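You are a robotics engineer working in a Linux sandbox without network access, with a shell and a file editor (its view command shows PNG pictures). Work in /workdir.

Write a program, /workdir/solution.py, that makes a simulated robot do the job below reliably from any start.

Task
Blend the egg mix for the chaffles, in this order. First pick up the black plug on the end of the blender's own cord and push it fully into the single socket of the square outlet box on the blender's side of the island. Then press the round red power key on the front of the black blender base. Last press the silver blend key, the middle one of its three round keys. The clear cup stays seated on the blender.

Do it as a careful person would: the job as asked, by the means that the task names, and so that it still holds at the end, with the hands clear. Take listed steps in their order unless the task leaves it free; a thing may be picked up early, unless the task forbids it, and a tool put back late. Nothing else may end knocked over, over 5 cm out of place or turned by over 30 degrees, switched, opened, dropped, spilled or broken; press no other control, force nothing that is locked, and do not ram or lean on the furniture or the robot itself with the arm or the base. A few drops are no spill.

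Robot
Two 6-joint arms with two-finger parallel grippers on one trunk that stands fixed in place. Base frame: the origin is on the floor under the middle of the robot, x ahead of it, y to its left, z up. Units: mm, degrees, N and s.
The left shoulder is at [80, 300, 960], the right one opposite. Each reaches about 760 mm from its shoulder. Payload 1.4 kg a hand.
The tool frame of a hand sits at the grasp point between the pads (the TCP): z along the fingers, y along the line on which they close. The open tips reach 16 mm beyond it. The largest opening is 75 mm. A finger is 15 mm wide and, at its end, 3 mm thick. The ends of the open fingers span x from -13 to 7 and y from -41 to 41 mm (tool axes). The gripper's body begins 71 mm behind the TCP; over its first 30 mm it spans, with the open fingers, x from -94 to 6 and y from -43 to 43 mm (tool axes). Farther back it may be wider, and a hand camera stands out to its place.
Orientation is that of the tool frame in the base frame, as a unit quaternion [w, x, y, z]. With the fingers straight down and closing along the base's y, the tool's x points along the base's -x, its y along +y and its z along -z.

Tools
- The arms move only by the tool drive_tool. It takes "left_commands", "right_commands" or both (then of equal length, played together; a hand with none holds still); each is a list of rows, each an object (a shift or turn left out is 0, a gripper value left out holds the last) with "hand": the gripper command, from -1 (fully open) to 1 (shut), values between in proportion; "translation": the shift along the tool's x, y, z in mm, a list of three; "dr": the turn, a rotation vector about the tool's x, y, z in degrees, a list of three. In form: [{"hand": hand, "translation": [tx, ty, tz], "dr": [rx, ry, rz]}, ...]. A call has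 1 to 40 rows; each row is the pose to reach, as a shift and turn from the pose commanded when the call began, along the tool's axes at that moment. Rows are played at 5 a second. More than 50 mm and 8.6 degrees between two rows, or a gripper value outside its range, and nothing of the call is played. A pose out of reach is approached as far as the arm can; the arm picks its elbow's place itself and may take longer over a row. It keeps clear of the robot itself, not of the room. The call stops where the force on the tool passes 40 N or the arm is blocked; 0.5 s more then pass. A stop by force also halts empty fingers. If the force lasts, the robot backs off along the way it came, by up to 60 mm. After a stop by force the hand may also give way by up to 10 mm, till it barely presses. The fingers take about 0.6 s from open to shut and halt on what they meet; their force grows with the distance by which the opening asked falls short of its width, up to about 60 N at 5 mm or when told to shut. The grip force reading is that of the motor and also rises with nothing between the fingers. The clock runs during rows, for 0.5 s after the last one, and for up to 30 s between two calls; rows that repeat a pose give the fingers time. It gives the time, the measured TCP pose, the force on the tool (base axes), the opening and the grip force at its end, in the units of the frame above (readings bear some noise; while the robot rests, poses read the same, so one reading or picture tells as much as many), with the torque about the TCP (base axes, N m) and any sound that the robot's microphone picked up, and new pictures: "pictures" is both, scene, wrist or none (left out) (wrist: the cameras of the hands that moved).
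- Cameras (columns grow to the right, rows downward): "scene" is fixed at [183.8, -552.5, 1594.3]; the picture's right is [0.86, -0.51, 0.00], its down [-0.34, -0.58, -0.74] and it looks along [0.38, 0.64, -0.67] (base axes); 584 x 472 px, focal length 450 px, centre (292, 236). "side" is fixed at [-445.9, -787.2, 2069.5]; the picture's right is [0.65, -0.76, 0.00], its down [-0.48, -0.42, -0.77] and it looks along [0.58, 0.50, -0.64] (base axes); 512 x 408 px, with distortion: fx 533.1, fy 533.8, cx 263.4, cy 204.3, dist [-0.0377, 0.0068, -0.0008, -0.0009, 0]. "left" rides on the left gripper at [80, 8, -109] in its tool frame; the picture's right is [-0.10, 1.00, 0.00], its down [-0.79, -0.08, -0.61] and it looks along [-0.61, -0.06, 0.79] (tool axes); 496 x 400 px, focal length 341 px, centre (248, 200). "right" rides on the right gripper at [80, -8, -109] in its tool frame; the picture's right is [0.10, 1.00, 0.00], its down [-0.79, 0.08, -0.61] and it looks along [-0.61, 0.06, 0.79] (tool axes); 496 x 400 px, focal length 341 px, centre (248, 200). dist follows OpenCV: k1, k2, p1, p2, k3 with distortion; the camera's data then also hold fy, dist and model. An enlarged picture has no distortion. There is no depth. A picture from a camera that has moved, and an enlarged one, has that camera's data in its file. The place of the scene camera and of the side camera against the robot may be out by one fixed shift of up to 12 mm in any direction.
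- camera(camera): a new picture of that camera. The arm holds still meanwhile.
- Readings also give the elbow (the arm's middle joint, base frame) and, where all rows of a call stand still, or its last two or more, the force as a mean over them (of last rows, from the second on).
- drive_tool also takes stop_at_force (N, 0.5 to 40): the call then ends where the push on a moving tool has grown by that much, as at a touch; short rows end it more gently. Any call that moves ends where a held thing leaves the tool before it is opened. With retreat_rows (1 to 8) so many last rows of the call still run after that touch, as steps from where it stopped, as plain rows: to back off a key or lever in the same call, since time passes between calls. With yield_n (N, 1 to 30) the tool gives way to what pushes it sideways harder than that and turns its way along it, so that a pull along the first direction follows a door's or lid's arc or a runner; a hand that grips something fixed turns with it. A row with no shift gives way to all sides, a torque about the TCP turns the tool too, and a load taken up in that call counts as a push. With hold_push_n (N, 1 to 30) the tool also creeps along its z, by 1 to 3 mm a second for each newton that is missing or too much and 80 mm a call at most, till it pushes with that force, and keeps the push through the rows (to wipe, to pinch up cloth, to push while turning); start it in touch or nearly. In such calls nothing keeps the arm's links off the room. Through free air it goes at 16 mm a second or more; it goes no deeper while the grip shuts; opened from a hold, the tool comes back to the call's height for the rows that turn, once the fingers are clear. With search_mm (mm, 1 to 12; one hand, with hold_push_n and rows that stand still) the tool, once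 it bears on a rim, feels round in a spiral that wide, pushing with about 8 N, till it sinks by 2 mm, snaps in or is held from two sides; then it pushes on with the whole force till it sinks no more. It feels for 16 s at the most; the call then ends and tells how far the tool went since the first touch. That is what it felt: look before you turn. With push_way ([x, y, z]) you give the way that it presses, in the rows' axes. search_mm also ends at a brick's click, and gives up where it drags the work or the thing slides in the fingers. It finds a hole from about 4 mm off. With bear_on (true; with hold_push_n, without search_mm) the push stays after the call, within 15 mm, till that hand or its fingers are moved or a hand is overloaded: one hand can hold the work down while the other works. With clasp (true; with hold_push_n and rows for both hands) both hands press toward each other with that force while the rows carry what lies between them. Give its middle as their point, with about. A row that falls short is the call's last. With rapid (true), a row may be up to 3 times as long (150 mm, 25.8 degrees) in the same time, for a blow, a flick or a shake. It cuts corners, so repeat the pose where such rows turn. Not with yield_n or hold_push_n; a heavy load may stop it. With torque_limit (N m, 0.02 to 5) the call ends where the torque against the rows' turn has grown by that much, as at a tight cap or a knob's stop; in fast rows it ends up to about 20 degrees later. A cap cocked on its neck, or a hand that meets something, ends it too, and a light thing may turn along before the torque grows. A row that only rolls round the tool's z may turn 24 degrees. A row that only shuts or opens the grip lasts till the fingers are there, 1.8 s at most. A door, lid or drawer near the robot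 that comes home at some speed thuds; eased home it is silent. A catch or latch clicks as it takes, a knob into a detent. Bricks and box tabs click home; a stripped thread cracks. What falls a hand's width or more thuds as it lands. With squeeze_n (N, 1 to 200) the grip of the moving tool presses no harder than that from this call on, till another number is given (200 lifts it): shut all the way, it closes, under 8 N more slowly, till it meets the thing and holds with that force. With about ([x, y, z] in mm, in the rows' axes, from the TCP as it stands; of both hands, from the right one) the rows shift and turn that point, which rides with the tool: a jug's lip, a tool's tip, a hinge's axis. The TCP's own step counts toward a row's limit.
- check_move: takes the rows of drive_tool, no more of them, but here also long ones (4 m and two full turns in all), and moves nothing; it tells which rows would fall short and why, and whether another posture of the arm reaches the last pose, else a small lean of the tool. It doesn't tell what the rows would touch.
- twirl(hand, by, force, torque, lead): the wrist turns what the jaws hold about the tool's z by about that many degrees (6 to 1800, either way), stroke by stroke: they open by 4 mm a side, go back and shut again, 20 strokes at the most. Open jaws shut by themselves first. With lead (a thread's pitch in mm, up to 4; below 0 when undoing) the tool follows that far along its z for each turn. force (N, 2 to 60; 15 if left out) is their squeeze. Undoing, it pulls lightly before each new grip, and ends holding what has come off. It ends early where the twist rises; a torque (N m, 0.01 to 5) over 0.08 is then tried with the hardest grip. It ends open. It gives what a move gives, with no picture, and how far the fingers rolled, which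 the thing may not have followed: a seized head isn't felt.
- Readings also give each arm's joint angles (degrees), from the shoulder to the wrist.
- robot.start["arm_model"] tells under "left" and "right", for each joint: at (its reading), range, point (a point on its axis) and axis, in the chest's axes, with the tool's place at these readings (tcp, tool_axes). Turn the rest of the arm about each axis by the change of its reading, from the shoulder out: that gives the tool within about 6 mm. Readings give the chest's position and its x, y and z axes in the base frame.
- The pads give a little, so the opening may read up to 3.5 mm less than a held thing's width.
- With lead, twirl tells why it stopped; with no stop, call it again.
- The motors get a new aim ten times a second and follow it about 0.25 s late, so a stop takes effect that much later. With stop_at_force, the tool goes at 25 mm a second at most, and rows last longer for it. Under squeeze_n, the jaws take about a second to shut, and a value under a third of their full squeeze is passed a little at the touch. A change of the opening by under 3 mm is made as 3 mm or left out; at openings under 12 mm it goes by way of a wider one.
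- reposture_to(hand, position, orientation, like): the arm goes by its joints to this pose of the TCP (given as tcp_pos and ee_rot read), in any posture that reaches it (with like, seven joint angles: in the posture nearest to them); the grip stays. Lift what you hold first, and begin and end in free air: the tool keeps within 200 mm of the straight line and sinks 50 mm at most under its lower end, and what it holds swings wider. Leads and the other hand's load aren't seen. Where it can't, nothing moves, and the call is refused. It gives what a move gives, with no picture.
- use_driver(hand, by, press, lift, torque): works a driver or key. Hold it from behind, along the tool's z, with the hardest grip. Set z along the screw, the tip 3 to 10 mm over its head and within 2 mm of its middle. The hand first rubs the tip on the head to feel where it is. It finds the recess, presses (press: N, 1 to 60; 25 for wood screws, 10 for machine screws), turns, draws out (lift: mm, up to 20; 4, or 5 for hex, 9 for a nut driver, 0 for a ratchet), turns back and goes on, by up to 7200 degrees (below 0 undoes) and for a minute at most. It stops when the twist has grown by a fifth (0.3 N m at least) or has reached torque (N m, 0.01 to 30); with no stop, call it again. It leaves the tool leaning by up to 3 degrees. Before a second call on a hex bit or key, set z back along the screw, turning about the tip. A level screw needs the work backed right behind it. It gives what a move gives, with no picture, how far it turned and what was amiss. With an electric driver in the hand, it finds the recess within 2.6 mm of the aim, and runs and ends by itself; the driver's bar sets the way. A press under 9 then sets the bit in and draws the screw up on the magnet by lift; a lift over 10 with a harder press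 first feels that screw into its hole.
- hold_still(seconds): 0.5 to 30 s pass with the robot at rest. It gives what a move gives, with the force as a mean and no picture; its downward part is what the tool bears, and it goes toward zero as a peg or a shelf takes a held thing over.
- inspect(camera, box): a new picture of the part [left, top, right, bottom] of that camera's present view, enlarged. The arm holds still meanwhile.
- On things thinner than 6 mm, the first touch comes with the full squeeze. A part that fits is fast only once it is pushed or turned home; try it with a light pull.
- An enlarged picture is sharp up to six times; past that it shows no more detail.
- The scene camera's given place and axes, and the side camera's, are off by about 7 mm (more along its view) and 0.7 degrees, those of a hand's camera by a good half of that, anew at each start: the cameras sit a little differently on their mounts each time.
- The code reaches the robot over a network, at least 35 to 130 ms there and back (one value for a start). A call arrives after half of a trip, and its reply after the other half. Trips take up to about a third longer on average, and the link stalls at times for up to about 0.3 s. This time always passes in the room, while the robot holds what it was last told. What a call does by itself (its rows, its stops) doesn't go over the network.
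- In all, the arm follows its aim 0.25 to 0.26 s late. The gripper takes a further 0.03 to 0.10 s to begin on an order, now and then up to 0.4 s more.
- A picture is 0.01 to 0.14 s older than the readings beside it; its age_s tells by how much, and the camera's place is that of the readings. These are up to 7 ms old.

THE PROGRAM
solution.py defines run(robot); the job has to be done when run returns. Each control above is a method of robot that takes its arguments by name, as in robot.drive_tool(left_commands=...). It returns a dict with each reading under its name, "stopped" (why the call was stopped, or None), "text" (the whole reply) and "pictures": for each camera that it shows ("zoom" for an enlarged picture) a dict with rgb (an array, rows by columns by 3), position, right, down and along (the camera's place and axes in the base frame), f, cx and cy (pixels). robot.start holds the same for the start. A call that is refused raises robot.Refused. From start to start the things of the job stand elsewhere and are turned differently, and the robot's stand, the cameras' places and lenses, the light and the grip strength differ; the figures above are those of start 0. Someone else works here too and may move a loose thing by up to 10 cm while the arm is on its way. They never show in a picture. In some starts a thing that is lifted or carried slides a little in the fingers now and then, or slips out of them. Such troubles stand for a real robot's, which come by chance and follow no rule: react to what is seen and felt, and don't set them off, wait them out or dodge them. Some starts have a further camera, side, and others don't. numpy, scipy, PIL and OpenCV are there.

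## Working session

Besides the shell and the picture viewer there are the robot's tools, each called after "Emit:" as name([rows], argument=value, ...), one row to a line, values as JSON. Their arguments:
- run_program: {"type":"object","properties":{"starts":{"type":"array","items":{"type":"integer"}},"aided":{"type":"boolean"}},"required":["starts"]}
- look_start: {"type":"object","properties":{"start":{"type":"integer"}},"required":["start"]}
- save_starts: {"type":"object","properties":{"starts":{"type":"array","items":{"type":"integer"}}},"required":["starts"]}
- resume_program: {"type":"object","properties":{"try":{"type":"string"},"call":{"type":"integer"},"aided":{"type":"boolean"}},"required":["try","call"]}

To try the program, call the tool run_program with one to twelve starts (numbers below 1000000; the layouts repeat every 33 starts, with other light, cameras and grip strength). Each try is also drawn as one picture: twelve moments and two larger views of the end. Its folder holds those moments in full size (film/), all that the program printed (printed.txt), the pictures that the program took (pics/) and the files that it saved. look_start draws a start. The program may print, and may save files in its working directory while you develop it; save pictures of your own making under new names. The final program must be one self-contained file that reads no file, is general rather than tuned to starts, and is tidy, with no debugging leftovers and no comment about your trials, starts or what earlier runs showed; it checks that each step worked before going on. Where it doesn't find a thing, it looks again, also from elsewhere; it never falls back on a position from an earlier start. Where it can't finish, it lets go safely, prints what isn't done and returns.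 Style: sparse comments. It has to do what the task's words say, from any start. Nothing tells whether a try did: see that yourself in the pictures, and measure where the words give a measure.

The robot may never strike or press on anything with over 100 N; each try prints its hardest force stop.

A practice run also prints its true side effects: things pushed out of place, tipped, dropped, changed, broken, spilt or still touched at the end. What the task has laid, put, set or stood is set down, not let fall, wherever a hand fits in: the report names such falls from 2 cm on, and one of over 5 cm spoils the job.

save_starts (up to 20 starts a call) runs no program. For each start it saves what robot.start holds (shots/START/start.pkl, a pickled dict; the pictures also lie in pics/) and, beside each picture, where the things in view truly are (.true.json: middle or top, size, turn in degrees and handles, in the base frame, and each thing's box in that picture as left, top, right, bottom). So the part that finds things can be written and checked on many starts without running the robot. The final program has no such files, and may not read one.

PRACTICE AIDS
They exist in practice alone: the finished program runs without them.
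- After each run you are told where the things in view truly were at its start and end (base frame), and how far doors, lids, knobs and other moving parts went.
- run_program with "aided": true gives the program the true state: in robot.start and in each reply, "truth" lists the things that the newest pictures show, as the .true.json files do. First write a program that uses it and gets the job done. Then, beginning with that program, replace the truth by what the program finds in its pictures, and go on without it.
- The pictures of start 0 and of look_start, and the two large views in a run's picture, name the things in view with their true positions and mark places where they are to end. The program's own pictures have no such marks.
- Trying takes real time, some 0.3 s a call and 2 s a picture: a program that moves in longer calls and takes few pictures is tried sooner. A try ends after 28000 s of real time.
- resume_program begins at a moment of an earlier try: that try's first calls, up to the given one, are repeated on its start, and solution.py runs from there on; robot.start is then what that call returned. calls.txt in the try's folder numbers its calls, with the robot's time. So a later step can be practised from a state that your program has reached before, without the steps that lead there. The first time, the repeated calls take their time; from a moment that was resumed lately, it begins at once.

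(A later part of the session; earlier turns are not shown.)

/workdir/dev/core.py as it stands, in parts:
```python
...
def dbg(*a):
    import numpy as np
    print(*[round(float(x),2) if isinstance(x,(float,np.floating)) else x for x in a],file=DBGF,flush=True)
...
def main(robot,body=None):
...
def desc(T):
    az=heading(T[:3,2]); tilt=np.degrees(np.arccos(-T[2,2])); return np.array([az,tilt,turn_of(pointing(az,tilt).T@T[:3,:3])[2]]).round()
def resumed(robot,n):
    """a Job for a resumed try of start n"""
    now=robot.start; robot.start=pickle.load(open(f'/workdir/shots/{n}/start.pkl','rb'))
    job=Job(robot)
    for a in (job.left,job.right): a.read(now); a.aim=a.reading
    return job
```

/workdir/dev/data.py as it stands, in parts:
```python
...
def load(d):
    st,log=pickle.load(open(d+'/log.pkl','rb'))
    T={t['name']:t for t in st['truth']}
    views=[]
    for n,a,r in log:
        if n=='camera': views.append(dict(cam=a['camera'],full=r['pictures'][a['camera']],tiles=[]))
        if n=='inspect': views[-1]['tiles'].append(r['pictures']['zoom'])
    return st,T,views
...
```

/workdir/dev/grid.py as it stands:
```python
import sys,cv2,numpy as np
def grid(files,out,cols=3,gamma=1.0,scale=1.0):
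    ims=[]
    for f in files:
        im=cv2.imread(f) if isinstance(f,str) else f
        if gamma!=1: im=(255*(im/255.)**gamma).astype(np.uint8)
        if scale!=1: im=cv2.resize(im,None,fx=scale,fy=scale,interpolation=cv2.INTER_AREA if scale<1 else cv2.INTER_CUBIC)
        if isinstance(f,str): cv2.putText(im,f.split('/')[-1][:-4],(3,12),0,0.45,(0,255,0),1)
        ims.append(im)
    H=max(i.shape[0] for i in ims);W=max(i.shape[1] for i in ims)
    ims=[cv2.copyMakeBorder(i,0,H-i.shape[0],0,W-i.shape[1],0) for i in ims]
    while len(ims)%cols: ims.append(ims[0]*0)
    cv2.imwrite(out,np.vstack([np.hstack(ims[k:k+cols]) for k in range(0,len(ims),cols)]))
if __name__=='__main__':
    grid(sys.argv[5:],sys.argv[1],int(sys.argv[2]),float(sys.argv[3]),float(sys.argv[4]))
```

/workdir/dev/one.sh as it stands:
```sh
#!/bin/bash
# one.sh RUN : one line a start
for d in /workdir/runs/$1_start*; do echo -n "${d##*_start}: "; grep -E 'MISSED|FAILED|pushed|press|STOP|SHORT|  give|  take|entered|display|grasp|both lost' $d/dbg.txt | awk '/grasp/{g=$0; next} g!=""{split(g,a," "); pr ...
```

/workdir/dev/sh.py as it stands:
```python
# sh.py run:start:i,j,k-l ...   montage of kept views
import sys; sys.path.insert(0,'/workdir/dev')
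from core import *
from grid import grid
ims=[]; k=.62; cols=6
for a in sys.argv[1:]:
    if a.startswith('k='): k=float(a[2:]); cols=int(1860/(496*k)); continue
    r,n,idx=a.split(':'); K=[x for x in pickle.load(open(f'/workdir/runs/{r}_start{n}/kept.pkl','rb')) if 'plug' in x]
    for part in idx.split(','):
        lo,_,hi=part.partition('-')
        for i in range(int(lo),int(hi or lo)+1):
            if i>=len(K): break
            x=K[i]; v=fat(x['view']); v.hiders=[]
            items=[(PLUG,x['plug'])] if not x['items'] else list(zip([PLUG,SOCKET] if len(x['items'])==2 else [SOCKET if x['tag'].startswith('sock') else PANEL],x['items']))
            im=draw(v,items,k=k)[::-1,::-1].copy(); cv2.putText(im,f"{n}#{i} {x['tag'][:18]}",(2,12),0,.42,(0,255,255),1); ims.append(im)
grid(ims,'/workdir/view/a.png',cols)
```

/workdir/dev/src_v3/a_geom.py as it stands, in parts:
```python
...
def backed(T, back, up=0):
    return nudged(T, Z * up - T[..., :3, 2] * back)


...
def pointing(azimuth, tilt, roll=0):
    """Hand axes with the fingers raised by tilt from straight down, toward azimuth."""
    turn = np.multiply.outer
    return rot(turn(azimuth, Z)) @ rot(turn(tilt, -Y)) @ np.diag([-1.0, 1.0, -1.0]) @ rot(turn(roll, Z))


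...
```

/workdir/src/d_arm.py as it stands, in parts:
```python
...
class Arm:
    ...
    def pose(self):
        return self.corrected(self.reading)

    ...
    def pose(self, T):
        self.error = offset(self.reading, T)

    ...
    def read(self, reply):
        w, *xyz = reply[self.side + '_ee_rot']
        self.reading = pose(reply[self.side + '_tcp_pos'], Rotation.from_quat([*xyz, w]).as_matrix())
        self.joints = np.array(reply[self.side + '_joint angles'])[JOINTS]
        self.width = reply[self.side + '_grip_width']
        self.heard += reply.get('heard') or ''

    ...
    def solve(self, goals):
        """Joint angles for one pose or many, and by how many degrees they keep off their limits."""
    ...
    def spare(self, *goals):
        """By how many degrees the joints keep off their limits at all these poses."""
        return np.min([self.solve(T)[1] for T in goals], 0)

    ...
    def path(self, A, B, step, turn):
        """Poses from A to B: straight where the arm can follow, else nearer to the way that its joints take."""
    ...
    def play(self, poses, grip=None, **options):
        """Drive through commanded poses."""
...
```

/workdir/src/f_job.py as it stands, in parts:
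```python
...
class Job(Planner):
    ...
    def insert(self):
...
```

Emit:
run_program(starts=[85,87,90,91,92,93,95,96,98,81,79,86], aided=true)

```text
start 85: the program ran to its end; ended at 117 s after 84 calls; force stops 0; side effects: none; picture: runs/031_start85/film.png
truly, at the start (base frame, mm): blender plug middle [612.0, 116.0, 947.0], turned 82.0 degrees; socket middle [624.0, 349.0, 948.0], turned 135.0 degrees; power key middle [655.0, -51.0, 1016.0], slid to -0.0 (shut 0.0, open 2.0); blend key middle [682.0, -75.0, 1016.0], slid to -0.0 (shut 0.0, open 2.0); blender cord middle [685.0, 134.0, 938.0]; measuring jug middle [747.0, 422.0, 986.0], turned 135.0 degrees; pulse key middle [710.0, -98.0, 1016.0], slid to -0.0 (shut 0.0, open 2.0)
truly, at the end (base frame, mm): blender plug middle [624.0, 349.0, 974.0], turned 135.0 degrees; socket middle [624.0, 349.0, 948.0], turned 135.0 degrees; power key middle [655.0, -51.0, 1016.0], slid to -0.0 (shut 0.0, open 2.0); blend key middle [682.0, -75.0, 1016.0], slid to -0.0 (shut 0.0, open 2.0); blender cord middle [668.0, 228.0, 947.0]; pulse key middle [710.0, -98.0, 1016.0], slid to -0.0 (shut 0.0, open 2.0); measuring jug middle [747.0, 422.0, 986.0], turned 135.0 degrees
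truly, parts that move: power key slides from 0 (shut) to 2 (open) mm: -0 at the start, -0 to -0 on the way, -0 at the end; blend key slides from 0 (shut) to 2 (open) mm: -0 at the start, -0 to -0 on the way, -0 at the end; pulse key slides from 0 (shut) to 2 (open) mm: -0 at the start, -0 to -0 on the way, -0 at the end

start 87: the program ran to its end; ended at 107 s after 78 calls; force stops 0; side effects: none; picture: runs/031_start87/film.png
truly, at the start (base frame, mm): blender plug middle [616.0, 100.0, 947.0], turned -180.0 degrees; socket middle [554.0, 278.0, 948.0], turned 135.0 degrees; power key middle [585.0, -122.0, 1016.0], slid to -0.0 (shut 0.0, open 2.0); blend key middle [612.0, -145.0, 1016.0], slid to -0.0 (shut 0.0, open 2.0); pulse key middle [639.0, -169.0, 1016.0], slid to -0.0 (shut 0.0, open 2.0); blender base middle [669.0, -74.0, 1020.0], turned 139.0 degrees; measuring jug middle [677.0, 351.0, 986.0], turned 135.0 degrees; blender cord middle [666.0, 94.0, 936.0]; blender lid middle [686.0, -60.0, 1107.0], turned 139.0 degrees
truly, at the end (base frame, mm): blender plug middle [554.0, 278.0, 974.0], turned 135.0 degrees; socket middle [554.0, 278.0, 948.0], turned 135.0 degrees; power key middle [585.0, -122.0, 1016.0], slid to -0.0 (shut 0.0, open 2.0); blend key middle [612.0, -145.0, 1016.0], slid to -0.0 (shut 0.0, open 2.0); pulse key middle [639.0, -169.0, 1016.0], slid to -0.0 (shut 0.0, open 2.0); blender cord middle [625.0, 167.0, 943.0]; measuring jug middle [677.0, 351.0, 986.0], turned 135.0 degrees; blender base middle [669.0, -74.0, 1020.0], turned 139.0 degrees; blender lid middle [686.0, -60.0, 1107.0], turned 139.0 degrees; blender cup middle [686.0, -60.0, 1195.0], turned 139.0 degrees
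truly, parts that move: power key slides from 0 (shut) to 2 (open) mm: -0 at the start, -0 to -0 on the way, -0 at the end; blend key slides from 0 (shut) to 2 (open) mm: -0 at the start, -0 to -0 on the way, -0 at the end; pulse key slides from 0 (shut) to 2 (open) mm: -0 at the start, -0 to -0 on the way, -0 at the end

start 90: the program ran to its end; ended at 210 s after 160 calls; force stops 0; side effects: none; picture: runs/031_start90/film.png
truly, at the start (base frame, mm): blender plug middle [559.0, 11.0, 947.0], turned 166.0 degrees; socket middle [624.0, 349.0, 948.0], turned 135.0 degrees; power key middle [655.0, -51.0, 1016.0], slid to -0.0 (shut 0.0, open 2.0); blend key middle [682.0, -75.0, 1016.0], slid to -0.0 (shut 0.0, open 2.0); blender cord middle [630.0, 111.0, 936.0]; measuring jug middle [747.0, 422.0, 986.0], turned 135.0 degrees; pulse key middle [710.0, -98.0, 1016.0], slid to -0.0 (shut 0.0, open 2.0)
truly, at the end (base frame, mm): blender plug middle [624.0, 349.0, 974.0], turned 135.0 degrees; socket middle [624.0, 349.0, 948.0], turned 135.0 degrees; power key middle [655.0, -51.0, 1016.0], slid to -0.0 (shut 0.0, open 2.0); blend key middle [682.0, -75.0, 1016.0], slid to -0.0 (shut 0.0, open 2.0); blender cord middle [699.0, 216.0, 943.0]; pulse key middle [710.0, -98.0, 1016.0], slid to -0.0 (shut 0.0, open 2.0); measuring jug middle [747.0, 422.0, 986.0], turned 135.0 degrees
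truly, parts that move: power key slides from 0 (shut) to 2 (open) mm: -0 at the start, -0 to -0 on the way, -0 at the end; blend key slides from 0 (shut) to 2 (open) mm: -0 at the start, -0 to -0 on the way, -0 at the end; pulse key slides from 0 (shut) to 2 (open) mm: -0 at the start, -0 to -0 on the way, -0 at the end

start 91: the program ran to its end; ended at 103 s after 70 calls; force stops 0; side effects: none; picture: runs/031_start91/film.png
truly, at the start (base frame, mm): blender plug middle [593.0, 109.0, 947.0], turned 145.0 degrees; socket middle [589.0, 384.0, 948.0], turned 135.0 degrees; power key middle [620.0, -16.0, 1016.0], slid to -0.0 (shut 0.0, open 2.0); blend key middle [647.0, -39.0, 1016.0], slid to -0.0 (shut 0.0, open 2.0); blender cord middle [660.0, 162.0, 936.0]; measuring jug middle [712.0, 457.0, 986.0], turned 135.0 degrees; pulse key middle [674.0, -63.0, 1016.0], slid to -0.0 (shut 0.0, open 2.0); blender base middle [704.0, 32.0, 1020.0], turned 139.0 degrees
truly, at the end (base frame, mm): blender plug middle [589.0, 384.0, 974.0], turned 135.0 degrees; socket middle [589.0, 384.0, 948.0], turned 135.0 degrees; power key middle [620.0, -16.0, 1016.0], slid to -0.0 (shut 0.0, open 2.0); blend key middle [647.0, -39.0, 1016.0], slid to -0.0 (shut 0.0, open 2.0); blender cord middle [666.0, 255.0, 944.0]; pulse key middle [674.0, -63.0, 1016.0], slid to -0.0 (shut 0.0, open 2.0); measuring jug middle [712.0, 457.0, 986.0], turned 135.0 degrees; blender lid middle [721.0, 46.0, 1107.0], turned 139.0 degrees; blender cup middle [721.0, 46.0, 1195.0], turned 139.0 degrees; blender base middle [704.0, 32.0, 1020.0], turned 139.0 degrees
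truly, parts that move: power key slides from 0 (shut) to 2 (open) mm: -0 at the start, -0 to -0 on the way, -0 at the end; blend key slides from 0 (shut) to 2 (open) mm: -0 at the start, -0 to -0 on the way, -0 at the end; pulse key slides from 0 (shut) to 2 (open) mm: -0 at the start, -0 to -0 on the way, -0 at the end

start 92: the program ran to its end; ended at 130 s after 92 calls; force stops 0; side effects: none; picture: runs/031_start92/film.png
truly, at the start (base frame, mm): blender plug middle [581.0, -32.0, 947.0], turned -154.0 degrees; socket middle [624.0, 278.0, 948.0], turned 135.0 degrees; power key middle [655.0, -122.0, 1016.0], slid to -0.0 (shut 0.0, open 2.0); blend key middle [682.0, -145.0, 1016.0], slid to -0.0 (shut 0.0, open 2.0); blender cord middle [647.0, 61.0, 936.0]; pulse key middle [710.0, -169.0, 1016.0], slid to -0.0 (shut 0.0, open 2.0); measuring jug middle [747.0, 351.0, 986.0], turned 135.0 degrees; blender base middle [740.0, -74.0, 1020.0], turned 139.0 degrees
truly, at the end (base frame, mm): blender plug middle [624.0, 278.0, 974.0], turned 135.0 degrees; socket middle [624.0, 278.0, 948.0], turned 135.0 degrees; power key middle [655.0, -122.0, 1016.0], slid to -0.0 (shut 0.0, open 2.0); blend key middle [682.0, -145.0, 1016.0], slid to -0.0 (shut 0.0, open 2.0); pulse key middle [710.0, -169.0, 1016.0], slid to -0.0 (shut 0.0, open 2.0); blender cord middle [702.0, 144.0, 944.0]; measuring jug middle [747.0, 351.0, 986.0], turned 135.0 degrees; blender lid middle [756.0, -60.0, 1107.0], turned 139.0 degrees; blender base middle [740.0, -74.0, 1020.0], turned 139.0 degrees; blender cup middle [756.0, -60.0, 1195.0], turned 139.0 degrees
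truly, parts that move: power key slides from 0 (shut) to 2 (open) mm: -0 at the start, -0 to -0 on the way, -0 at the end; blend key slides from 0 (shut) to 2 (open) mm: -0 at the start, -0 to -0 on the way, -0 at the end; pulse key slides from 0 (shut) to 2 (open) mm: -0 at the start, -0 to -0 on the way, -0 at the end

start 93: the program ran to its end; ended at 188 s after 131 calls; force stops 0; side effects: none; picture: runs/031_start93/film.png
truly, at the start (base frame, mm): blender plug middle [481.0, 32.0, 947.0], turned 96.0 degrees; socket middle [554.0, 349.0, 948.0], turned 135.0 degrees; power key middle [585.0, -51.0, 1016.0], slid to -0.0 (shut 0.0, open 2.0); blend key middle [612.0, -75.0, 1016.0], slid to -0.0 (shut 0.0, open 2.0); blender cord middle [552.0, 109.0, 938.0]; pulse key middle [639.0, -98.0, 1016.0], slid to -0.0 (shut 0.0, open 2.0); measuring jug middle [677.0, 422.0, 986.0], turned 135.0 degrees; blender base middle [669.0, -3.0, 1020.0], turned 139.0 degrees
truly, at the end (base frame, mm): blender plug middle [553.0, 349.0, 974.0], turned 135.0 degrees; socket middle [554.0, 349.0, 948.0], turned 135.0 degrees; power key middle [585.0, -51.0, 1016.0], slid to -0.0 (shut 0.0, open 2.0); blend key middle [612.0, -75.0, 1016.0], slid to -0.0 (shut 0.0, open 2.0); blender cord middle [610.0, 219.0, 946.0]; pulse key middle [639.0, -98.0, 1016.0], slid to -0.0 (shut 0.0, open 2.0); measuring jug middle [677.0, 422.0, 986.0], turned 135.0 degrees; blender lid middle [686.0, 10.0, 1107.0], turned 139.0 degrees; blender base middle [669.0, -3.0, 1020.0], turned 139.0 degrees; blender cup middle [686.0, 10.0, 1195.0], turned 139.0 degrees
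truly, parts that move: power key slides from 0 (shut) to 2 (open) mm: -0 at the start, -0 to -0 on the way, -0 at the end; blend key slides from 0 (shut) to 2 (open) mm: -0 at the start, -0 to -0 on the way, -0 at the end; pulse key slides from 0 (shut) to 2 (open) mm: -0 at the start, -0 to -0 on the way, -0 at the end

start 95: the program ran to its end; ended at 134 s after 87 calls; force stops 0; side effects: none; picture: runs/031_start95/film.png
truly, at the start (base frame, mm): blender plug middle [588.0, 89.0, 947.0], turned 104.0 degrees; socket middle [589.0, 313.0, 948.0], turned 135.0 degrees; power key middle [620.0, -86.0, 1016.0], slid to -0.0 (shut 0.0, open 2.0); blend key middle [647.0, -110.0, 1016.0], slid to -0.0 (shut 0.0, open 2.0); blender cord middle [660.0, 104.0, 935.0]; measuring jug middle [712.0, 387.0, 986.0], turned 135.0 degrees; pulse key middle [674.0, -134.0, 1016.0], slid to -0.0 (shut 0.0, open 2.0); blender base middle [704.0, -38.0, 1020.0], turned 139.0 degrees
truly, at the end (base frame, mm): blender plug middle [589.0, 313.0, 974.0], turned 135.0 degrees; socket middle [589.0, 313.0, 948.0], turned 135.0 degrees; power key middle [620.0, -86.0, 1016.0], slid to -0.0 (shut 0.0, open 2.0); blend key middle [647.0, -110.0, 1016.0], slid to -0.0 (shut 0.0, open 2.0); pulse key middle [674.0, -134.0, 1016.0], slid to -0.0 (shut 0.0, open 2.0); blender cord middle [658.0, 186.0, 944.0]; measuring jug middle [712.0, 387.0, 986.0], turned 135.0 degrees; blender base middle [704.0, -38.0, 1020.0], turned 139.0 degrees; blender lid middle [721.0, -25.0, 1107.0], turned 139.0 degrees; blender cup middle [721.0, -25.0, 1195.0], turned 139.0 degrees
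truly, parts that move: power key slides from 0 (shut) to 2 (open) mm: -0 at the start, -0 to -0 on the way, -0 at the end; blend key slides from 0 (shut) to 2 (open) mm: -0 at the start, -0 to -0 on the way, -0 at the end; pulse key slides from 0 (shut) to 2 (open) mm: -0 at the start, -0 to -0 on the way, -0 at the end

start 96: the program ran to its end; ended at 125 s after 82 calls; force stops 0; side effects: none; picture: runs/031_start96/film.png
truly, at the start (base frame, mm): blender plug middle [640.0, 146.0, 947.0], turned 62.0 degrees; socket middle [589.0, 313.0, 948.0], turned 135.0 degrees; power key middle [620.0, -86.0, 1016.0], slid to -0.0 (shut 0.0, open 2.0); blend key middle [647.0, -110.0, 1016.0], slid to -0.0 (shut 0.0, open 2.0); measuring jug middle [712.0, 387.0, 986.0], turned 135.0 degrees; blender cord middle [684.0, 120.0, 936.0]; pulse key middle [674.0, -134.0, 1016.0], slid to -0.0 (shut 0.0, open 2.0); blender base middle [704.0, -38.0, 1020.0], turned 139.0 degrees
truly, at the end (base frame, mm): blender plug middle [589.0, 313.0, 974.0], turned 135.0 degrees; socket middle [589.0, 313.0, 948.0], turned 135.0 degrees; power key middle [620.0, -86.0, 1016.0], slid to -0.0 (shut 0.0, open 2.0); blend key middle [647.0, -110.0, 1016.0], slid to -0.0 (shut 0.0, open 2.0); blender cord middle [630.0, 198.0, 950.0]; pulse key middle [674.0, -134.0, 1016.0], slid to -0.0 (shut 0.0, open 2.0); measuring jug middle [712.0, 387.0, 986.0], turned 135.0 degrees; blender lid middle [721.0, -25.0, 1107.0], turned 139.0 degrees; blender base middle [704.0, -38.0, 1020.0], turned 139.0 degrees; blender cup middle [721.0, -25.0, 1195.0], turned 139.0 degrees
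truly, parts that move: power key slides from 0 (shut) to 2 (open) mm: -0 at the start, -0 to -0 on the way, -0 at the end; blend key slides from 0 (shut) to 2 (open) mm: -0 at the start, -0 to -0 on the way, -0 at the end; pulse key slides from 0 (shut) to 2 (open) mm: -0 at the start, -0 to -0 on the way, -0 at the end

start 98: the program ran to its end; ended at 118 s after 84 calls; force stops 0; side effects: none; picture: runs/031_start98/film.png
truly, at the start (base frame, mm): blender plug middle [572.0, 9.0, 947.0], turned -135.0 degrees; socket middle [589.0, 313.0, 948.0], turned 135.0 degrees; power key middle [620.0, -86.0, 1016.0], slid to -0.0 (shut 0.0, open 2.0); blend key middle [647.0, -110.0, 1016.0], slid to -0.0 (shut 0.0, open 2.0); blender cord middle [627.0, 100.0, 937.0]; measuring jug middle [712.0, 387.0, 986.0], turned 135.0 degrees; pulse key middle [674.0, -134.0, 1016.0], slid to -0.0 (shut 0.0, open 2.0); blender base middle [704.0, -38.0, 1020.0], turned 139.0 degrees
truly, at the end (base frame, mm): blender plug middle [589.0, 313.0, 974.0], turned 135.0 degrees; socket middle [589.0, 313.0, 948.0], turned 135.0 degrees; power key middle [620.0, -86.0, 1016.0], slid to -0.0 (shut 0.0, open 2.0); blend key middle [647.0, -110.0, 1016.0], slid to -0.0 (shut 0.0, open 2.0); blender cord middle [668.0, 180.0, 944.0]; pulse key middle [674.0, -134.0, 1016.0], slid to -0.0 (shut 0.0, open 2.0); measuring jug middle [712.0, 387.0, 986.0], turned 135.0 degrees; blender base middle [704.0, -38.0, 1020.0], turned 139.0 degrees; blender lid middle [721.0, -25.0, 1107.0], turned 139.0 degrees; blender cup middle [721.0, -25.0, 1195.0], turned 139.0 degrees
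truly, parts that move: power key slides from 0 (shut) to 2 (open) mm: -0 at the start, -0 to -0 on the way, -0 at the end; blend key slides from 0 (shut) to 2 (open) mm: -0 at the start, -0 to -0 on the way, -0 at the end; pulse key slides from 0 (shut) to 2 (open) mm: -0 at the start, -0 to -0 on the way, -0 at the end

start 81: the program ran to its end; ended at 214 s after 138 calls; force stops 1, the hardest at 40 N; side effects: none; picture: runs/031_start81/film.png
truly, at the start (base frame, mm): blender plug middle [600.0, 139.0, 929.0], turned 33.0 degrees; socket middle [624.0, 349.0, 948.0], turned 135.0 degrees; power key middle [655.0, -51.0, 1016.0], slid to -0.0 (shut 0.0, open 2.0); blend key middle [682.0, -75.0, 1016.0], slid to -0.0 (shut 0.0, open 2.0); blender cord middle [669.0, 151.0, 928.0]; measuring jug middle [747.0, 422.0, 986.0], turned 135.0 degrees; pulse key middle [710.0, -98.0, 1016.0], slid to -0.0 (shut 0.0, open 2.0)
truly, at the end (base frame, mm): blender plug middle [624.0, 349.0, 974.0], turned 135.0 degrees; socket middle [624.0, 349.0, 948.0], turned 135.0 degrees; power key middle [655.0, -51.0, 1016.0], slid to -0.0 (shut 0.0, open 2.0); blend key middle [682.0, -75.0, 1016.0], slid to -0.0 (shut 0.0, open 2.0); blender cord middle [657.0, 229.0, 950.0]; pulse key middle [710.0, -98.0, 1016.0], slid to -0.0 (shut 0.0, open 2.0); measuring jug middle [747.0, 422.0, 986.0], turned 135.0 degrees
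truly, parts that move: power key slides from 0 (shut) to 2 (open) mm: -0 at the start, -0 to -0 on the way, -0 at the end; blend key slides from 0 (shut) to 2 (open) mm: -0 at the start, -0 to -0 on the way, -0 at the end; pulse key slides from 0 (shut) to 2 (open) mm: -0 at the start, -0 to -0 on the way, -0 at the end

start 79: the program ran to its end; ended at 184 s after 128 calls; force stops 0; side effects: none; picture: runs/031_start79/film.png
truly, at the start (base frame, mm): blender plug middle [669.0, 80.0, 947.0], turned -31.0 degrees; socket middle [660.0, 313.0, 948.0], turned 135.0 degrees; power key middle [691.0, -86.0, 1016.0], slid to -0.0 (shut 0.0, open 2.0); blend key middle [718.0, -110.0, 1016.0], slid to -0.0 (shut 0.0, open 2.0); blender cord middle [685.0, 137.0, 936.0]; pulse key middle [745.0, -134.0, 1016.0], slid to -0.0 (shut 0.0, open 2.0); measuring jug middle [783.0, 387.0, 986.0], turned 135.0 degrees
truly, at the end (base frame, mm): blender plug middle [660.0, 314.0, 974.0], turned 135.0 degrees; socket middle [660.0, 313.0, 948.0], turned 135.0 degrees; power key middle [691.0, -86.0, 1016.0], slid to -0.0 (shut 0.0, open 2.0); blend key middle [718.0, -110.0, 1016.0], slid to -0.0 (shut 0.0, open 2.0); pulse key middle [745.0, -134.0, 1016.0], slid to -0.0 (shut 0.0, open 2.0); blender cord middle [747.0, 185.0, 951.0]; measuring jug middle [783.0, 387.0, 986.0], turned 135.0 degrees
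truly, parts that move: power key slides from 0 (shut) to 2 (open) mm: -0 at the start, -0 to -0 on the way, -0 at the end; blend key slides from 0 (shut) to 2 (open) mm: -0 at the start, -0 to -0 on the way, -0 at the end; pulse key slides from 0 (shut) to 2 (open) mm: -0 at the start, -0 to -0 on the way, -0 at the end

start 86: the program ran to its end; ended at 250 s after 181 calls; force stops 1, the hardest at 40 N; side effects: none; picture: runs/031_start86/film.png
truly, at the start (base frame, mm): blender plug middle [612.0, 57.0, 947.0], turned 9.0 degrees; socket middle [624.0, 278.0, 948.0], turned 135.0 degrees; power key middle [655.0, -122.0, 1016.0], slid to -0.0 (shut 0.0, open 2.0); blend key middle [682.0, -145.0, 1016.0], slid to -0.0 (shut 0.0, open 2.0); blender cord middle [614.0, 101.0, 929.0]; pulse key middle [710.0, -169.0, 1016.0], slid to -0.0 (shut 0.0, open 2.0); measuring jug middle [747.0, 351.0, 986.0], turned 135.0 degrees; blender base middle [740.0, -74.0, 1020.0], turned 139.0 degrees
truly, at the end (base frame, mm): blender plug middle [624.0, 278.0, 974.0], turned 135.0 degrees; socket middle [624.0, 278.0, 948.0], turned 135.0 degrees; power key middle [655.0, -122.0, 1016.0], slid to -0.0 (shut 0.0, open 2.0); blend key middle [682.0, -145.0, 1016.0], slid to -0.0 (shut 0.0, open 2.0); pulse key middle [710.0, -169.0, 1016.0], slid to -0.0 (shut 0.0, open 2.0); blender cord middle [708.0, 156.0, 945.0]; measuring jug middle [747.0, 351.0, 986.0], turned 135.0 degrees; blender lid middle [756.0, -60.0, 1107.0], turned 139.0 degrees; blender base middle [740.0, -74.0, 1020.0], turned 139.0 degrees; blender cup middle [756.0, -60.0, 1195.0], turned 139.0 degrees
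truly, parts that move: power key slides from 0 (shut) to 2 (open) mm: -0 at the start, -0 to -0 on the way, -0 at the end; blend key slides from 0 (shut) to 2 (open) mm: -0 at the start, -0 to -0 on the way, -0 at the end; pulse key slides from 0 (shut) to 2 (open) mm: -0 at the start, -0 to -0 on the way, -0 at the end
```

```bash
cd /workdir; sed -i 's#/display/{printf "%s ", ($2<30?"D":($3>0.65?"R":"RUN"))}#/display/{last=($2<30?"D":($3>0.65?"R":"RUN")); if (after) printf "%s ",last; after=0}#; s#/press/{printf "k%s ",$3;next}#/press/{printf "k%s",$3; after=1; next}#; s#/SHORT/{printf "SHORT ";next}#/SHORT/{if ($2=="right") printf "SHORTR ";next}#; s#/STOP/{printf "S ";next}#/STOP/{printf "%s ",(/blocked/?"s":"F40"); next}#' dev/one.sh; dev/one.sh 031
```

```text
79: G(9@44) give take e s P29:snap:nan k9R k9RUN 
81: G(9@59) give take s [MISSED the plug went out of sight] F40 take e e P29:snap:-0.35 k9SHORTR k9RUN 
85: G(30@18) e P29:snap:-0.28 k9D k9R k9RUN 
86: G(9@59) give take give take e F40 P29:snap:-0.41 k9R k9RUN 
87: G(20@18) e P29:snap:-0.64 k9R k9RUN 
90: G(20@18) e s P29:4.09: s P31:2.13: s P34:4.3: s P37:4.42: [MISSED the plug did not go home] e s P29:snap:-0.75 k9R k9R k9RUN 
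91: G(20@18) e P29:snap:0.23 k9R k9RUN 
92: G(20@18) e P29:snap:-0.71 k9R k9R k9RUN 
93: G(30@19) F40 [MISSED the plug slipped out of the fingers] G(30@19) e e e e P29:snap:-1.54 k9R k9RUN 
95: G(30@19) e P29:snap:-1.54 k9R k9RUN 
96: G(30@19) e P29:snap:-0.44 k9R k9RUN 
98: G(20@19) e P29:snap:0.16 k9R k9RUN 
```

```bash
cd /workdir; f(){ sed -E 's/RAW.*//; s/  +/ /g; s/\[ /[/g' | cut -c1-${1:-150}; }; echo 90; grep -E 'both|MISSED|pushed|entered|STOP|held' runs/031_start90/dbg.txt | awk '/both 0/{last=$0; next} {if (last) print last; last=""; print}' | f 125; echo 93; grep -vE 'guess|calib|panel|display|miss ' runs/031_start93/dbg.txt | sed -n '8,22p' | f 200;  grep -E 'both|entered' runs/031_start93/dbg.txt | awk '/both 0/{last=$0; next} {if (last) print last; last=""; print}' | f 125
```

```text
90
 held [-0. 0.3 19.7] 58.49 [0. 1. 0.] twist -61.53
66s #18 both 0.80 rel [-0.6 -0.1 19.6] yaw -0.6 lean [0.1 -0.1] | true [0. 0. 19.5] 134.0 0
70s entered rel [0.4 -1. 11.6] yaw -0.6 lean [-0.9 0.4] | true [0. 0. 12.5] 134.0 1
STOP left stopped in row 15 (left hand): the arm was blocked; the commanded pose is now the measured one
75s #20 both out 0.77 4.1 rel [-0.3 -0.1 9.9] yaw -0.6 lean [-0.3 0.2] | true [0. 0. 4.5] 135.0 0
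75s #22 both out 0.77 4.1 rel [0.2 -1.1 11.6] yaw -0.9 lean [0.7 -2.5] | true [0. 0. 4.5] 135.0 0
pushed 29 4.09
STOP left stopped in row 13 (left hand): the arm was blocked; the commanded pose is now the measured one
86s #24 both out 0.77 4.3 rel [-0.6 -0.1 9.6] yaw -0.3 lean [-1. -0.2] | true [0. 0. 4.5] 135.0 2
86s #26 both out 0.77 2.1 rel [0.1 -0.3 11.3] yaw -2.2 lean [0.1 -1.7] | true [0. 0. 4.5] 135.0 2
pushed 31 2.13
STOP left stopped in row 11 (left hand): the arm was blocked; the commanded pose is now the measured one
96s #28 both out 0.75 4.3 rel [-0.7 -0.2 10.1] yaw 0.0 lean [-0.5 0. ] | true [0. 0. 4.5] 135.0 2
96s #30 both out 0.75 4.3 rel [-0.2 -1.8 10.2] yaw 0.8 lean [-0.3 -1.4] | true [0. 0. 4.5] 135.0 2
pushed 34 4.3
STOP left stopped in row 12 (left hand): the arm was blocked; the commanded pose is now the measured one
106s #32 both out 0.77 4.4 rel [-0.6 -0.1 9.6] yaw -0.1 lean [-1.3 0. ] | true [0. 0. 4.5] 135.0 2
106s #34 both out 0.77 4.4 rel [-0.1 1.1 11.2] yaw 3.0 lean [-0.1 1.4] | true [0. 0. 4.5] 135.0 2
pushed 37 4.42
 held [-3.6 0.7 21.2] 57.13 [-0.1 1. 0. ] twist -99.53
MISSED the plug did not go home
140s #43 both 0.83 rel [0.5 0.4 25.5] yaw -0.3 lean [-0.7 -0.5] | true [0.7 0.7 25.5] 134.0 0
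144s entered rel [0.5 -0.2 8.1] yaw -0.1 lean [-1. 0.8] | true [0.7 0.7 8.5] 134.0 2
STOP left stopped in row 15 (left hand): the arm was blocked; the commanded pose is now the measured one
150s #45 both out 0.80 0.2 rel [-0.4 -0.1 8.2] yaw 0.6 lean [1.1 1. ] | true [0. 0. 0.5] 135.0 1
150s #47 both out 0.95 -0.7 rel [-0.1 -0.1 10.4] yaw 1.8 lean [-0.3 -2.8] | true [0. 0. 0.5] 135.0 1
pushed 29 snap -0.75
93
36s #4 see left 0.87 0.87 off [-1.3 -0.1 0.5 -0.4 0. 1.1] at [483.4 32.5 948. ] yaw -81 tilt 4 | true [481. 32. 947.] 96.0 5 ERR [2.4 0.5 1. ] 
37s #5 see left 0.86 0.86 off [1.3 -0.2 -0.4 -0.8 0.3 -6.3] at [484.8 32.4 947.6] yaw -87 tilt 5 | true [481. 32. 947.] 96.0 5 ERR [3.8 0.4 0.6] 
39s shut 29.3 | true [482. 31. 948.] 96.0 5
STOP left stopped in row 6 (left hand): the held thing left the tool; the commanded pose is now the measured one
MISSED the plug slipped out of the fingers
 grasp az 14 tilt 46 roll 0 at 19 skew 3 slant 58 girth 30 spare 22 room 29 free 12 sight 1.0 worth 34 twist -123
64s #8 see left 0.88 0.83 off [-1.5 0.4 2.4 -0.3 -4.1 -1.6] at [491.2 26.9 950.5] yaw -75 tilt 9 | true [490. 27. 947.] 105.0 11 ERR [1.2 -0.1 3.5] 
 grasp az 14 tilt 50 roll 0 at 18 skew 1 slant 58 girth 30 spare 28 room 28 free 13 sight 1.0 worth 33 twist -125
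66s #9 see left 0.86 0.81 off [0.6 1.3 -0.3 -0.2 1.7 0.8] at [492.1 28.3 946.9] yaw -74 tilt 10 | true [490. 27. 947.] 105.0 11 ERR [2.1 1.3 -0.1] 
 grasp az 14 tilt 50 roll 0 at 19 skew 2 slant 60 girth 30 spare 28 room 28 free 13 sight 1.0 worth 34 twist -124
68s #10 see left 0.86 0.80 off [1.4 -0.1 -1.1 0.9 -1.2 1.5] at [493.3 28.1 946.1] yaw -72 tilt 9 | true [490. 27. 947.] 105.0 11 ERR [3.3 1.1 -0.9] 
72s #11 see left 0.82 0.75 off [2.3 0.6 -0.6 -0.8 1.5 -5.1] at [496. 28.6 945.5] yaw -77 tilt 11 | true [490. 27. 947.] 105.0 11 ERR [6. 1.6 -1.5] 
75s #12 see left 0.81 0.76 off [0.3 0.8 0.3 0.5 -0.9 1.2] at [496. 29.4 945.9] yaw -76 tilt 9 | true [490. 27. 947.] 105.0 11 ERR [6. 2.4 -1.1] 
76s shut 29.0 | true [489. 27. 947.] 106.0 12
78s #13 see left 0.86 0.77 off [-3.5 -2.1 1.3 -3.3 1.5 -3.9] at [491.9 29.4 1011.2] yaw -80 tilt 12 | true [489. 28. 1012.] 106.0 12 ERR [2.9 1.4 -0.8] 
92s #18 both 0.83 rel [0.3 -0.5 23.8] yaw -0.5 lean [-0.2 -0.5] | true [0.7 -3.5 24.5] 133.0 1
96s entered rel [0.1 1.3 15.3] yaw -0.5 lean [-0.7 -1.2] | true [0. -1.4 16.5] 133.0 2
106s #23 both 0.82 rel [-0.5 0.2 22.6] yaw -0.4 lean [-0.1 0.6] | true [-0.7 -2.1 22.5] 133.0 1
110s entered rel [-0.2 1.1 15.1] yaw 0.1 lean [-0.5 -0.4] | true [0. -1.4 15.5] 134.0 2
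120s #28 both 0.83 rel [1. 2.2 22.3] yaw 0.1 lean [-0.2 0.6] | true [0.7 -0.7 22.5] 133.0 0
124s entered rel [0.8 1.9 15.3] yaw 0.2 lean [-0.1 0.1] | true [0. -1.4 15.5] 134.0 1
137s #34 both 0.83 rel [-0.5 -1.9 24.2] yaw 0.7 lean [-0.3 -0.9] | true [-0.7 -4.9 24.5] 134.0 1
141s entered rel [1.4 -0.4 12.9] yaw 0.6 lean [-1.1 -1.3] | true [0. -1.4 13.5] 134.0 2
148s #36 both out 0.76 -1.5 rel [0.6 -0.3 12.1] yaw -0.4 lean [0.9 0.2] | true [-0.7 -0.7 0.5] 135.0 1
```

```bash
cd /workdir; f(){ sed -E 's/RAW.*//; s/  +/ /g; s/\[ /[/g' | cut -c1-${1:-150}; }; echo 81; grep -vE 'guess|calib|panel|display|sock|both' runs/031_start81/dbg.txt | grep -A17 -m1 'take L' | f 210; grep -B1 -A3 'SHORT right' runs/031_start81/dbg.txt | tail -5 | f 330; cd dev; python sh.py k=.62 031:90:11-22
```

```text
81
 take L [-47. 90. -90.] R [50. 90. 90.] cord [0.3 1. -0. ] hook [-0. 0. 1.] [-213. -94. 160.] 30
104s #15 see right 0.92 0.78 off [0.3 0.3 2.7 -0.2 -0.5 0.7] at [532. 81.4 1079. ] yaw 165 tilt 90 | true [535. 77. 1083.] -4.0 90 ERR [-3. 4.4 -4. ] 
 held [-0.2 1.4 -13.6] -154.57 [1. 0. -0.] twist -153.35
STOP left stopped in row 7 (left hand): the arm was blocked (hand on something outside); the commanded pose is now the measured one
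106s #16 see left 0.00 0.00 off [0. -0. 0. -0. -0. -0.] at [532. 81.4 1079. ] yaw 165 tilt 90 | true [535. 77. 1081.] -58.0 90 ERR [-3. 4.4 -2. ] 
106s #17 see left 0.00 0.00 off [0. -0. 0. -0. -0. -0.] at [532. 81.4 1079. ] yaw 165 tilt 90 | true [535. 77. 1080.] -58.0 90 ERR [-3. 4.4 -1. ] 
MISSED the plug went out of sight
STOP left stopped in row 5 (left hand): the force on the tool passed its limit at 40 N (the readings are from after the stop); the commanded pose is now the measured one
 take L [-47. 91. -90.] R [50. 90. 90.] cord [0.3 1. -0. ] hook [-0. 0. 1.] [-213. -94. 160.] 30
113s #18 see right 0.90 0.75 off [0.7 0.7 2. 0.3 0.7 -0.1] at [532.5 80.6 1070.6] yaw 62 tilt 91 | true [535. 77. 1076.] -100.0 91 ERR [-2.5 3.6 -5.4] 
 held [-0.2 1.4 -13.7] -154.79 [1. 0. -0.] twist -152.3
117s #19 see left 0.90 0.79 off [-13.8 -3.2 2.7 1.8 0.4 -0.5] at [518.9 77.4 1073.8] yaw -29 tilt 90 | true [535. 77. 1076.] -102.0 91 ERR [-16.1 0.4 -2.2] 
 miss [-19.2 0.2 60.1]
119s #20 see left 0.91 0.71 off [0.3 0.9 -0. -0. 0.2 -0. ] at [519.2 78.3 1073.7] yaw -25 tilt 90 | true [535. 77. 1075.] -102.0 91 ERR [-15.8 1.3 -1.3] 
 miss [-0.8 0.5 36.6]
121s #21 see left 0.90 0.80 off [0.5 0.2 0.5 -0.4 -0.7 -0.3] at [519.8 78.5 1074.2] yaw -18 tilt 90 | true [535. 77. 1075.] -103.0 91 ERR [-15.2 1.5 -0.8] 
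 miss [-2.5 -1.8 15.3]
122s #22 see left 0.89 0.82 off [0.3 0.1 0.2 -0.5 -1. -0.2] at [520.1 78.7 1074.4] yaw 148 tilt 90 | true [535. 77. 1075.] -104.0 91 ERR [-14.9 1.7 -0.6] 
199s press 9 click [-0.0, -0.0, -0.0]
SHORT right [-3.8 -2.1 22. 1.6 -2.7 0.1] [9.5 33.1 67.2 24.5 52.7 -16.7] [52. 66. 5.] [46. 46.] {'stops so far': '2, the hardest at 40 N'}
200s panel 0.95 [0.3 -2.7 1. 0.2 -0. -0.6] [-38. -0.6 70.2] 
display 198.32 1.0
200s panel 0.95 [0.2 -0.2 -0.6 0. 0. -0. ] [-38. -0.3 70.4] 
```

View /workdir/view/a.png

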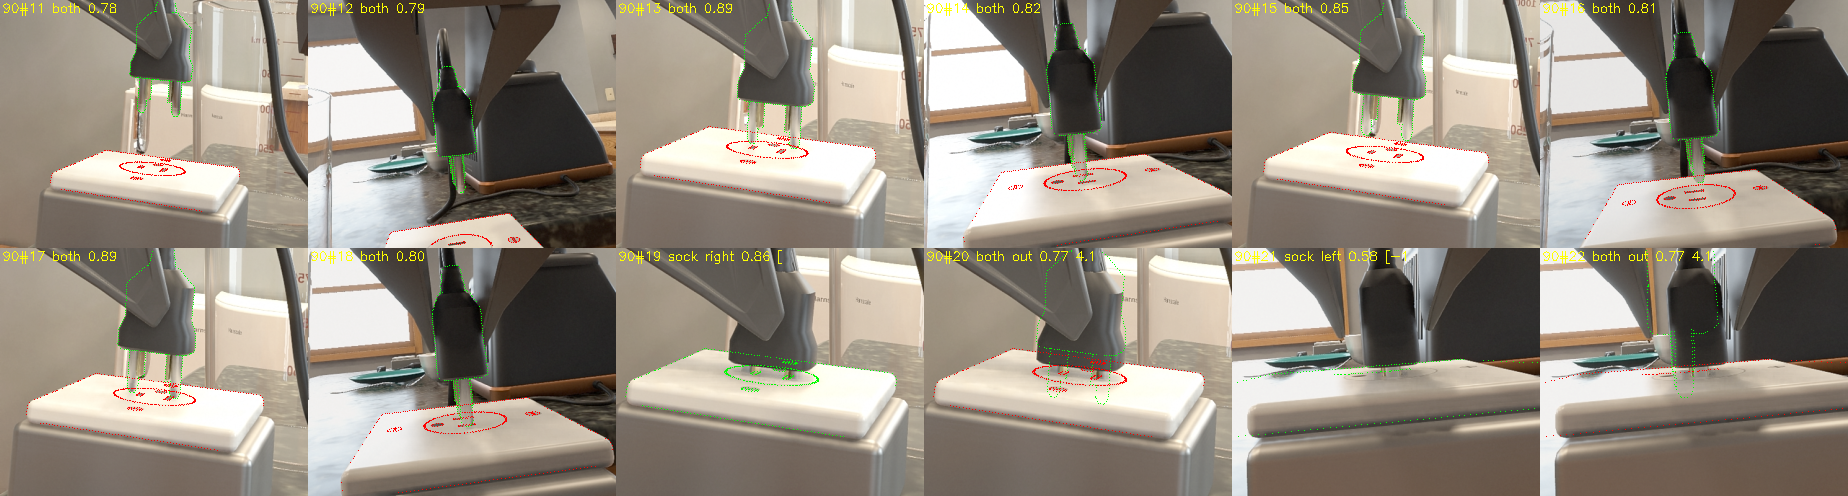

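```bash
cd /workdir; grep -E ' (9[89]|10[0-9]|11[0-3])\.' runs/031_start81/calls.txt | tr '\n' ';'; ls runs/031_start81/film; grep 'give L' runs/031_start81/dbg.txt | cut -c1-80; python - <<'E'
import sys; sys.path.insert(0,'/workdir/dev')
from core import *
K=[x for x in pickle.load(open('/workdir/runs/031_start81/kept.pkl','rb')) if 'plug' in x]
for i in (9,16,19): 
    T=K[i]['view']['hand']; print(i,K[i]['tag'][:9],T[:3,3],desc(T))
E
cd dev; python sh.py k=.75 031:81:14-18
```

```text
61 99.2 s drive_tool;62 99.3 s inspect;63 103.1 s drive_tool;64 104.1 s drive_tool;65 104.2 s inspect;66 106.1 s drive_tool;67 106.2 s inspect;68 107.1 s inspect;69 109.2 s drive_tool;70 110.8 s drive_tool;71 113.3 s drive_tool;72 113.5 s inspect;00_0s.png
01_18s.png
02_33s.png
03_53s.png
04_74s.png
05_86s.png
06_103s.png
07_117s.png
08_139s.png
09_167s.png
10_187s.png
11_214s.png
  give L [ -74.   67. -151.] R [60. 90. 45.] cord [ 0.2  0.9 -0.3] hook [-0.6  0
9 see left  [ 540.2  131.7 1061.7] [ -74.   67. -150.]
16 see left  [532.1 212.2 962.8] [ -84.   66. -167.]
19 see left  [ 458.   118.2 1073.2] [-47.  91. -91.]
```

View /workdir/view/a.png

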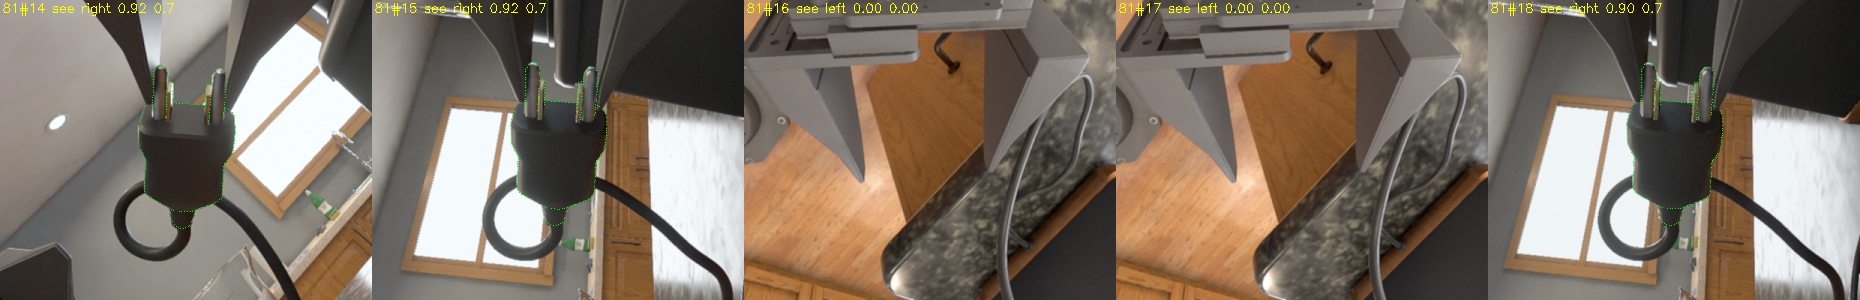

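```bash
cd /workdir/dev; cat > t34.py <<'E'
import sys; sys.path.insert(0,'/workdir/dev')
from core import *
s=pickle.load(open('/workdir/shots/15/start.pkl','rb'))
class R: start=s
a=Arm(R,'left')
K=[x for x in pickle.load(open('/workdir/runs/031_start81/kept.pkl','rb')) if 'plug' in x]
T=K[9]['view']['hand']; B=backed(K[19]['view']['hand'],50)
for b in range(0,130,20): print(b,*a.solve(backed(T,b)))
A=next(backed(T,b) for b in range(120,45,-10) if a.spare(backed(T,b))>2)
for P in a.path(A,B,35,7): print(P[:3,3],desc(P),*a.solve(P))
print('stuck',a.solve(K[16]['view']['hand']))
print(s['arm_model']['left']['range'])
E
python t34.py; ls ../runs/031_start81/pics | head -40 | tr '\n' ' '
```

```text
calib left 0.95 [-0.7 -0.7 -1.1  0.1  0.1 -0. ]
0 [ 0.1 32.8 77.4 36.5 27.9 97. ] 21.04555361710368
20 [-2.2 32.4 75.6 42.4 26.7 92.8] 20.735074629398703
40 [-4.5 32.5 73.2 48.9 25.7 88.1] 19.673545816506238
60 [-6.8 33.  70.2 56.  24.8 83.1] 18.754577584633708
80 [-9.2 34.  66.3 63.8 24.  77.7] 18.007197308752268
100 [-11.6  35.6  61.6  72.2  23.5  71.9] 11.792128482114407
120 [-14.3 118.    2.   88.   23.3  56.6] -100.0
[ 505.5  213.6 1098. ] [ -71.   66. -143.] [-10.8  29.1  71.7  61.1  25.2  73.2] 19.214861951622233
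[ 496.5  207.  1095.1] [ -68.   66. -136.] [-10.   23.   81.3  49.9  26.9  74.8] 20.916170520277472
[ 487.4  200.5 1092.3] [ -64.   67. -129.] [-9.2 17.3 90.4 38.6 28.6 76.5] 22.586948419924653
[ 478.3  193.9 1089.4] [ -60.   68. -123.] [-8.3 11.9 99.3 27.  30.3 78.5] 24.255832604884713
[ 469.2  187.4 1086.6] [ -57.   70. -116.] [ -7.4   7.1 107.9  15.   32.   80.6] 25.954673080017308
[ 460.1  180.9 1083.8] [ -54.   73. -110.] [ -6.4   2.9 116.2   2.6  33.7  82.8] 27.717005917374863
[ 451.1  174.3 1080.9] [ -51.   77. -104.] [ -5.2  -0.4 124.1 -10.3  35.6  85.1] 29.57547455771863
[ 442.   167.8 1078.1] [-49.  81. -99.] [ -4.   -2.6 131.5 -23.9  37.6  87.4] 30.613870090255816
[ 432.9  161.2 1075.2] [-48.  86. -95.] [ -2.7  -3.3 138.3 -38.2  39.7  89.6] 28.41238374458996
[ 423.8  154.7 1072.4] [-47.  91. -91.] [ -1.3  -2.2 144.2 -53.4  42.   91.6] 26.357552036555973
stuck (array([-10. ,  54. ,  61.4,  72.7,  24.1,  68.2]), array(11.3))
[[-148.0, 173.0], [-88.0, 118.0], [0.0, 0.0], [2.0, 175.0], [-88.0, 88.0], [2.0, 178.0], [-118.0, 118.0]]
000_left.json 000_left.png 000_right.json 000_right.png 000_scene.json 000_scene.png 000_side.json 000_side.png 005_left.json 005_left.png 006_zoom.json 006_zoom.png 008_right.json 008_right.png 009_zoom.json 009_zoom.png 013_zoom.json 013_zoom.png 014_zoom.json 014_zoom.png 016_zoom.json 016_zoom.png 017_zoom.json 017_zoom.png 018_zoom.json 018_zoom.png 020_zoom.json 020_zoom.png 021_zoom.json 021_zoom.png 022_zoom.json 022_zoom.png 026_zoom.json 026_zoom.png 027_zoom.json 027_zoom.png 028_zoom.json 028_zoom.png 030_zoom.json 030_zoom.png 
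```

```bash
cd /workdir; cat > solution.py <<'E'
import sys; sys.path.insert(0,'/workdir/dev')
import core
from core import *
def body(robot):
    now=robot.start
    job=core.resumed(robot,15); a=job.left
    core.dbg('start',a.pose[:3,3],desc(a.pose),a.joints,a.solve(a.pose))
    r=robot.hold_still(seconds=3); a.read(r)
    core.dbg('still',a.pose[:3,3],desc(a.pose),a.joints)
    r=robot.drive_tool(left_commands=[dict(translation=[0,0,0])]*3); a.read(r)
    core.dbg('zero',a.pose[:3,3],desc(a.pose),a.joints,r['text'][:300])
    a.aim=a.reading
    B=pose([423.8,154.7,1072.4],pointing(-47,91,-91))
    for P in a.path(a.pose,B,35,7)[:4]:
        a.play([P]); core.dbg(P[:3,3],desc(P),a.solve(P)[0],'->',a.pose[:3,3],desc(a.pose),a.joints)
def run(robot): core.main(robot,body)
E
```

```text
(no output)
```

Emit:
resume_program(try="runs/031_start81", call=65)

```text
start 81: the program ran to its end; ended at 113 s after 6 calls; force stops 0; side effects: blender plug is still touched; picture: runs/032_start81/film.png
truly, at the start (base frame, mm): blender plug middle [600.0, 139.0, 929.0], turned 33.0 degrees; socket middle [624.0, 349.0, 948.0], turned 135.0 degrees; power key middle [655.0, -51.0, 1016.0], slid to -0.0 (shut 0.0, open 2.0); blend key middle [682.0, -75.0, 1016.0], slid to -0.0 (shut 0.0, open 2.0); blender cord middle [669.0, 151.0, 928.0]; measuring jug middle [747.0, 422.0, 986.0], turned 135.0 degrees; pulse key middle [710.0, -98.0, 1016.0], slid to -0.0 (shut 0.0, open 2.0)
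truly, at the end (base frame, mm): blender plug middle [535.0, 77.0, 1084.0], turned -1.0 degrees; socket middle [624.0, 349.0, 948.0], turned 135.0 degrees; power key middle [655.0, -51.0, 1016.0], slid to -0.0 (shut 0.0, open 2.0); blend key middle [682.0, -75.0, 1016.0], slid to -0.0 (shut 0.0, open 2.0); blender cord middle [617.0, 149.0, 988.0]; blender lid middle [756.0, 10.0, 1107.0], turned 139.0 degrees; pulse key middle [710.0, -98.0, 1016.0], slid to -0.0 (shut 0.0, open 2.0); blender base middle [740.0, -3.0, 1020.0], turned 139.0 degrees; blender cup middle [756.0, 10.0, 1195.0], turned 139.0 degrees; measuring jug middle [747.0, 422.0, 986.0], turned 135.0 degrees
truly, parts that move: power key slides from 0 (shut) to 2 (open) mm: -0 at the start, -0 to -0 on the way, -0 at the end; blend key slides from 0 (shut) to 2 (open) mm: -0 at the start, -0 to -0 on the way, -0 at the end; pulse key slides from 0 (shut) to 2 (open) mm: -0 at the start, -0 to -0 on the way, -0 at the end
```

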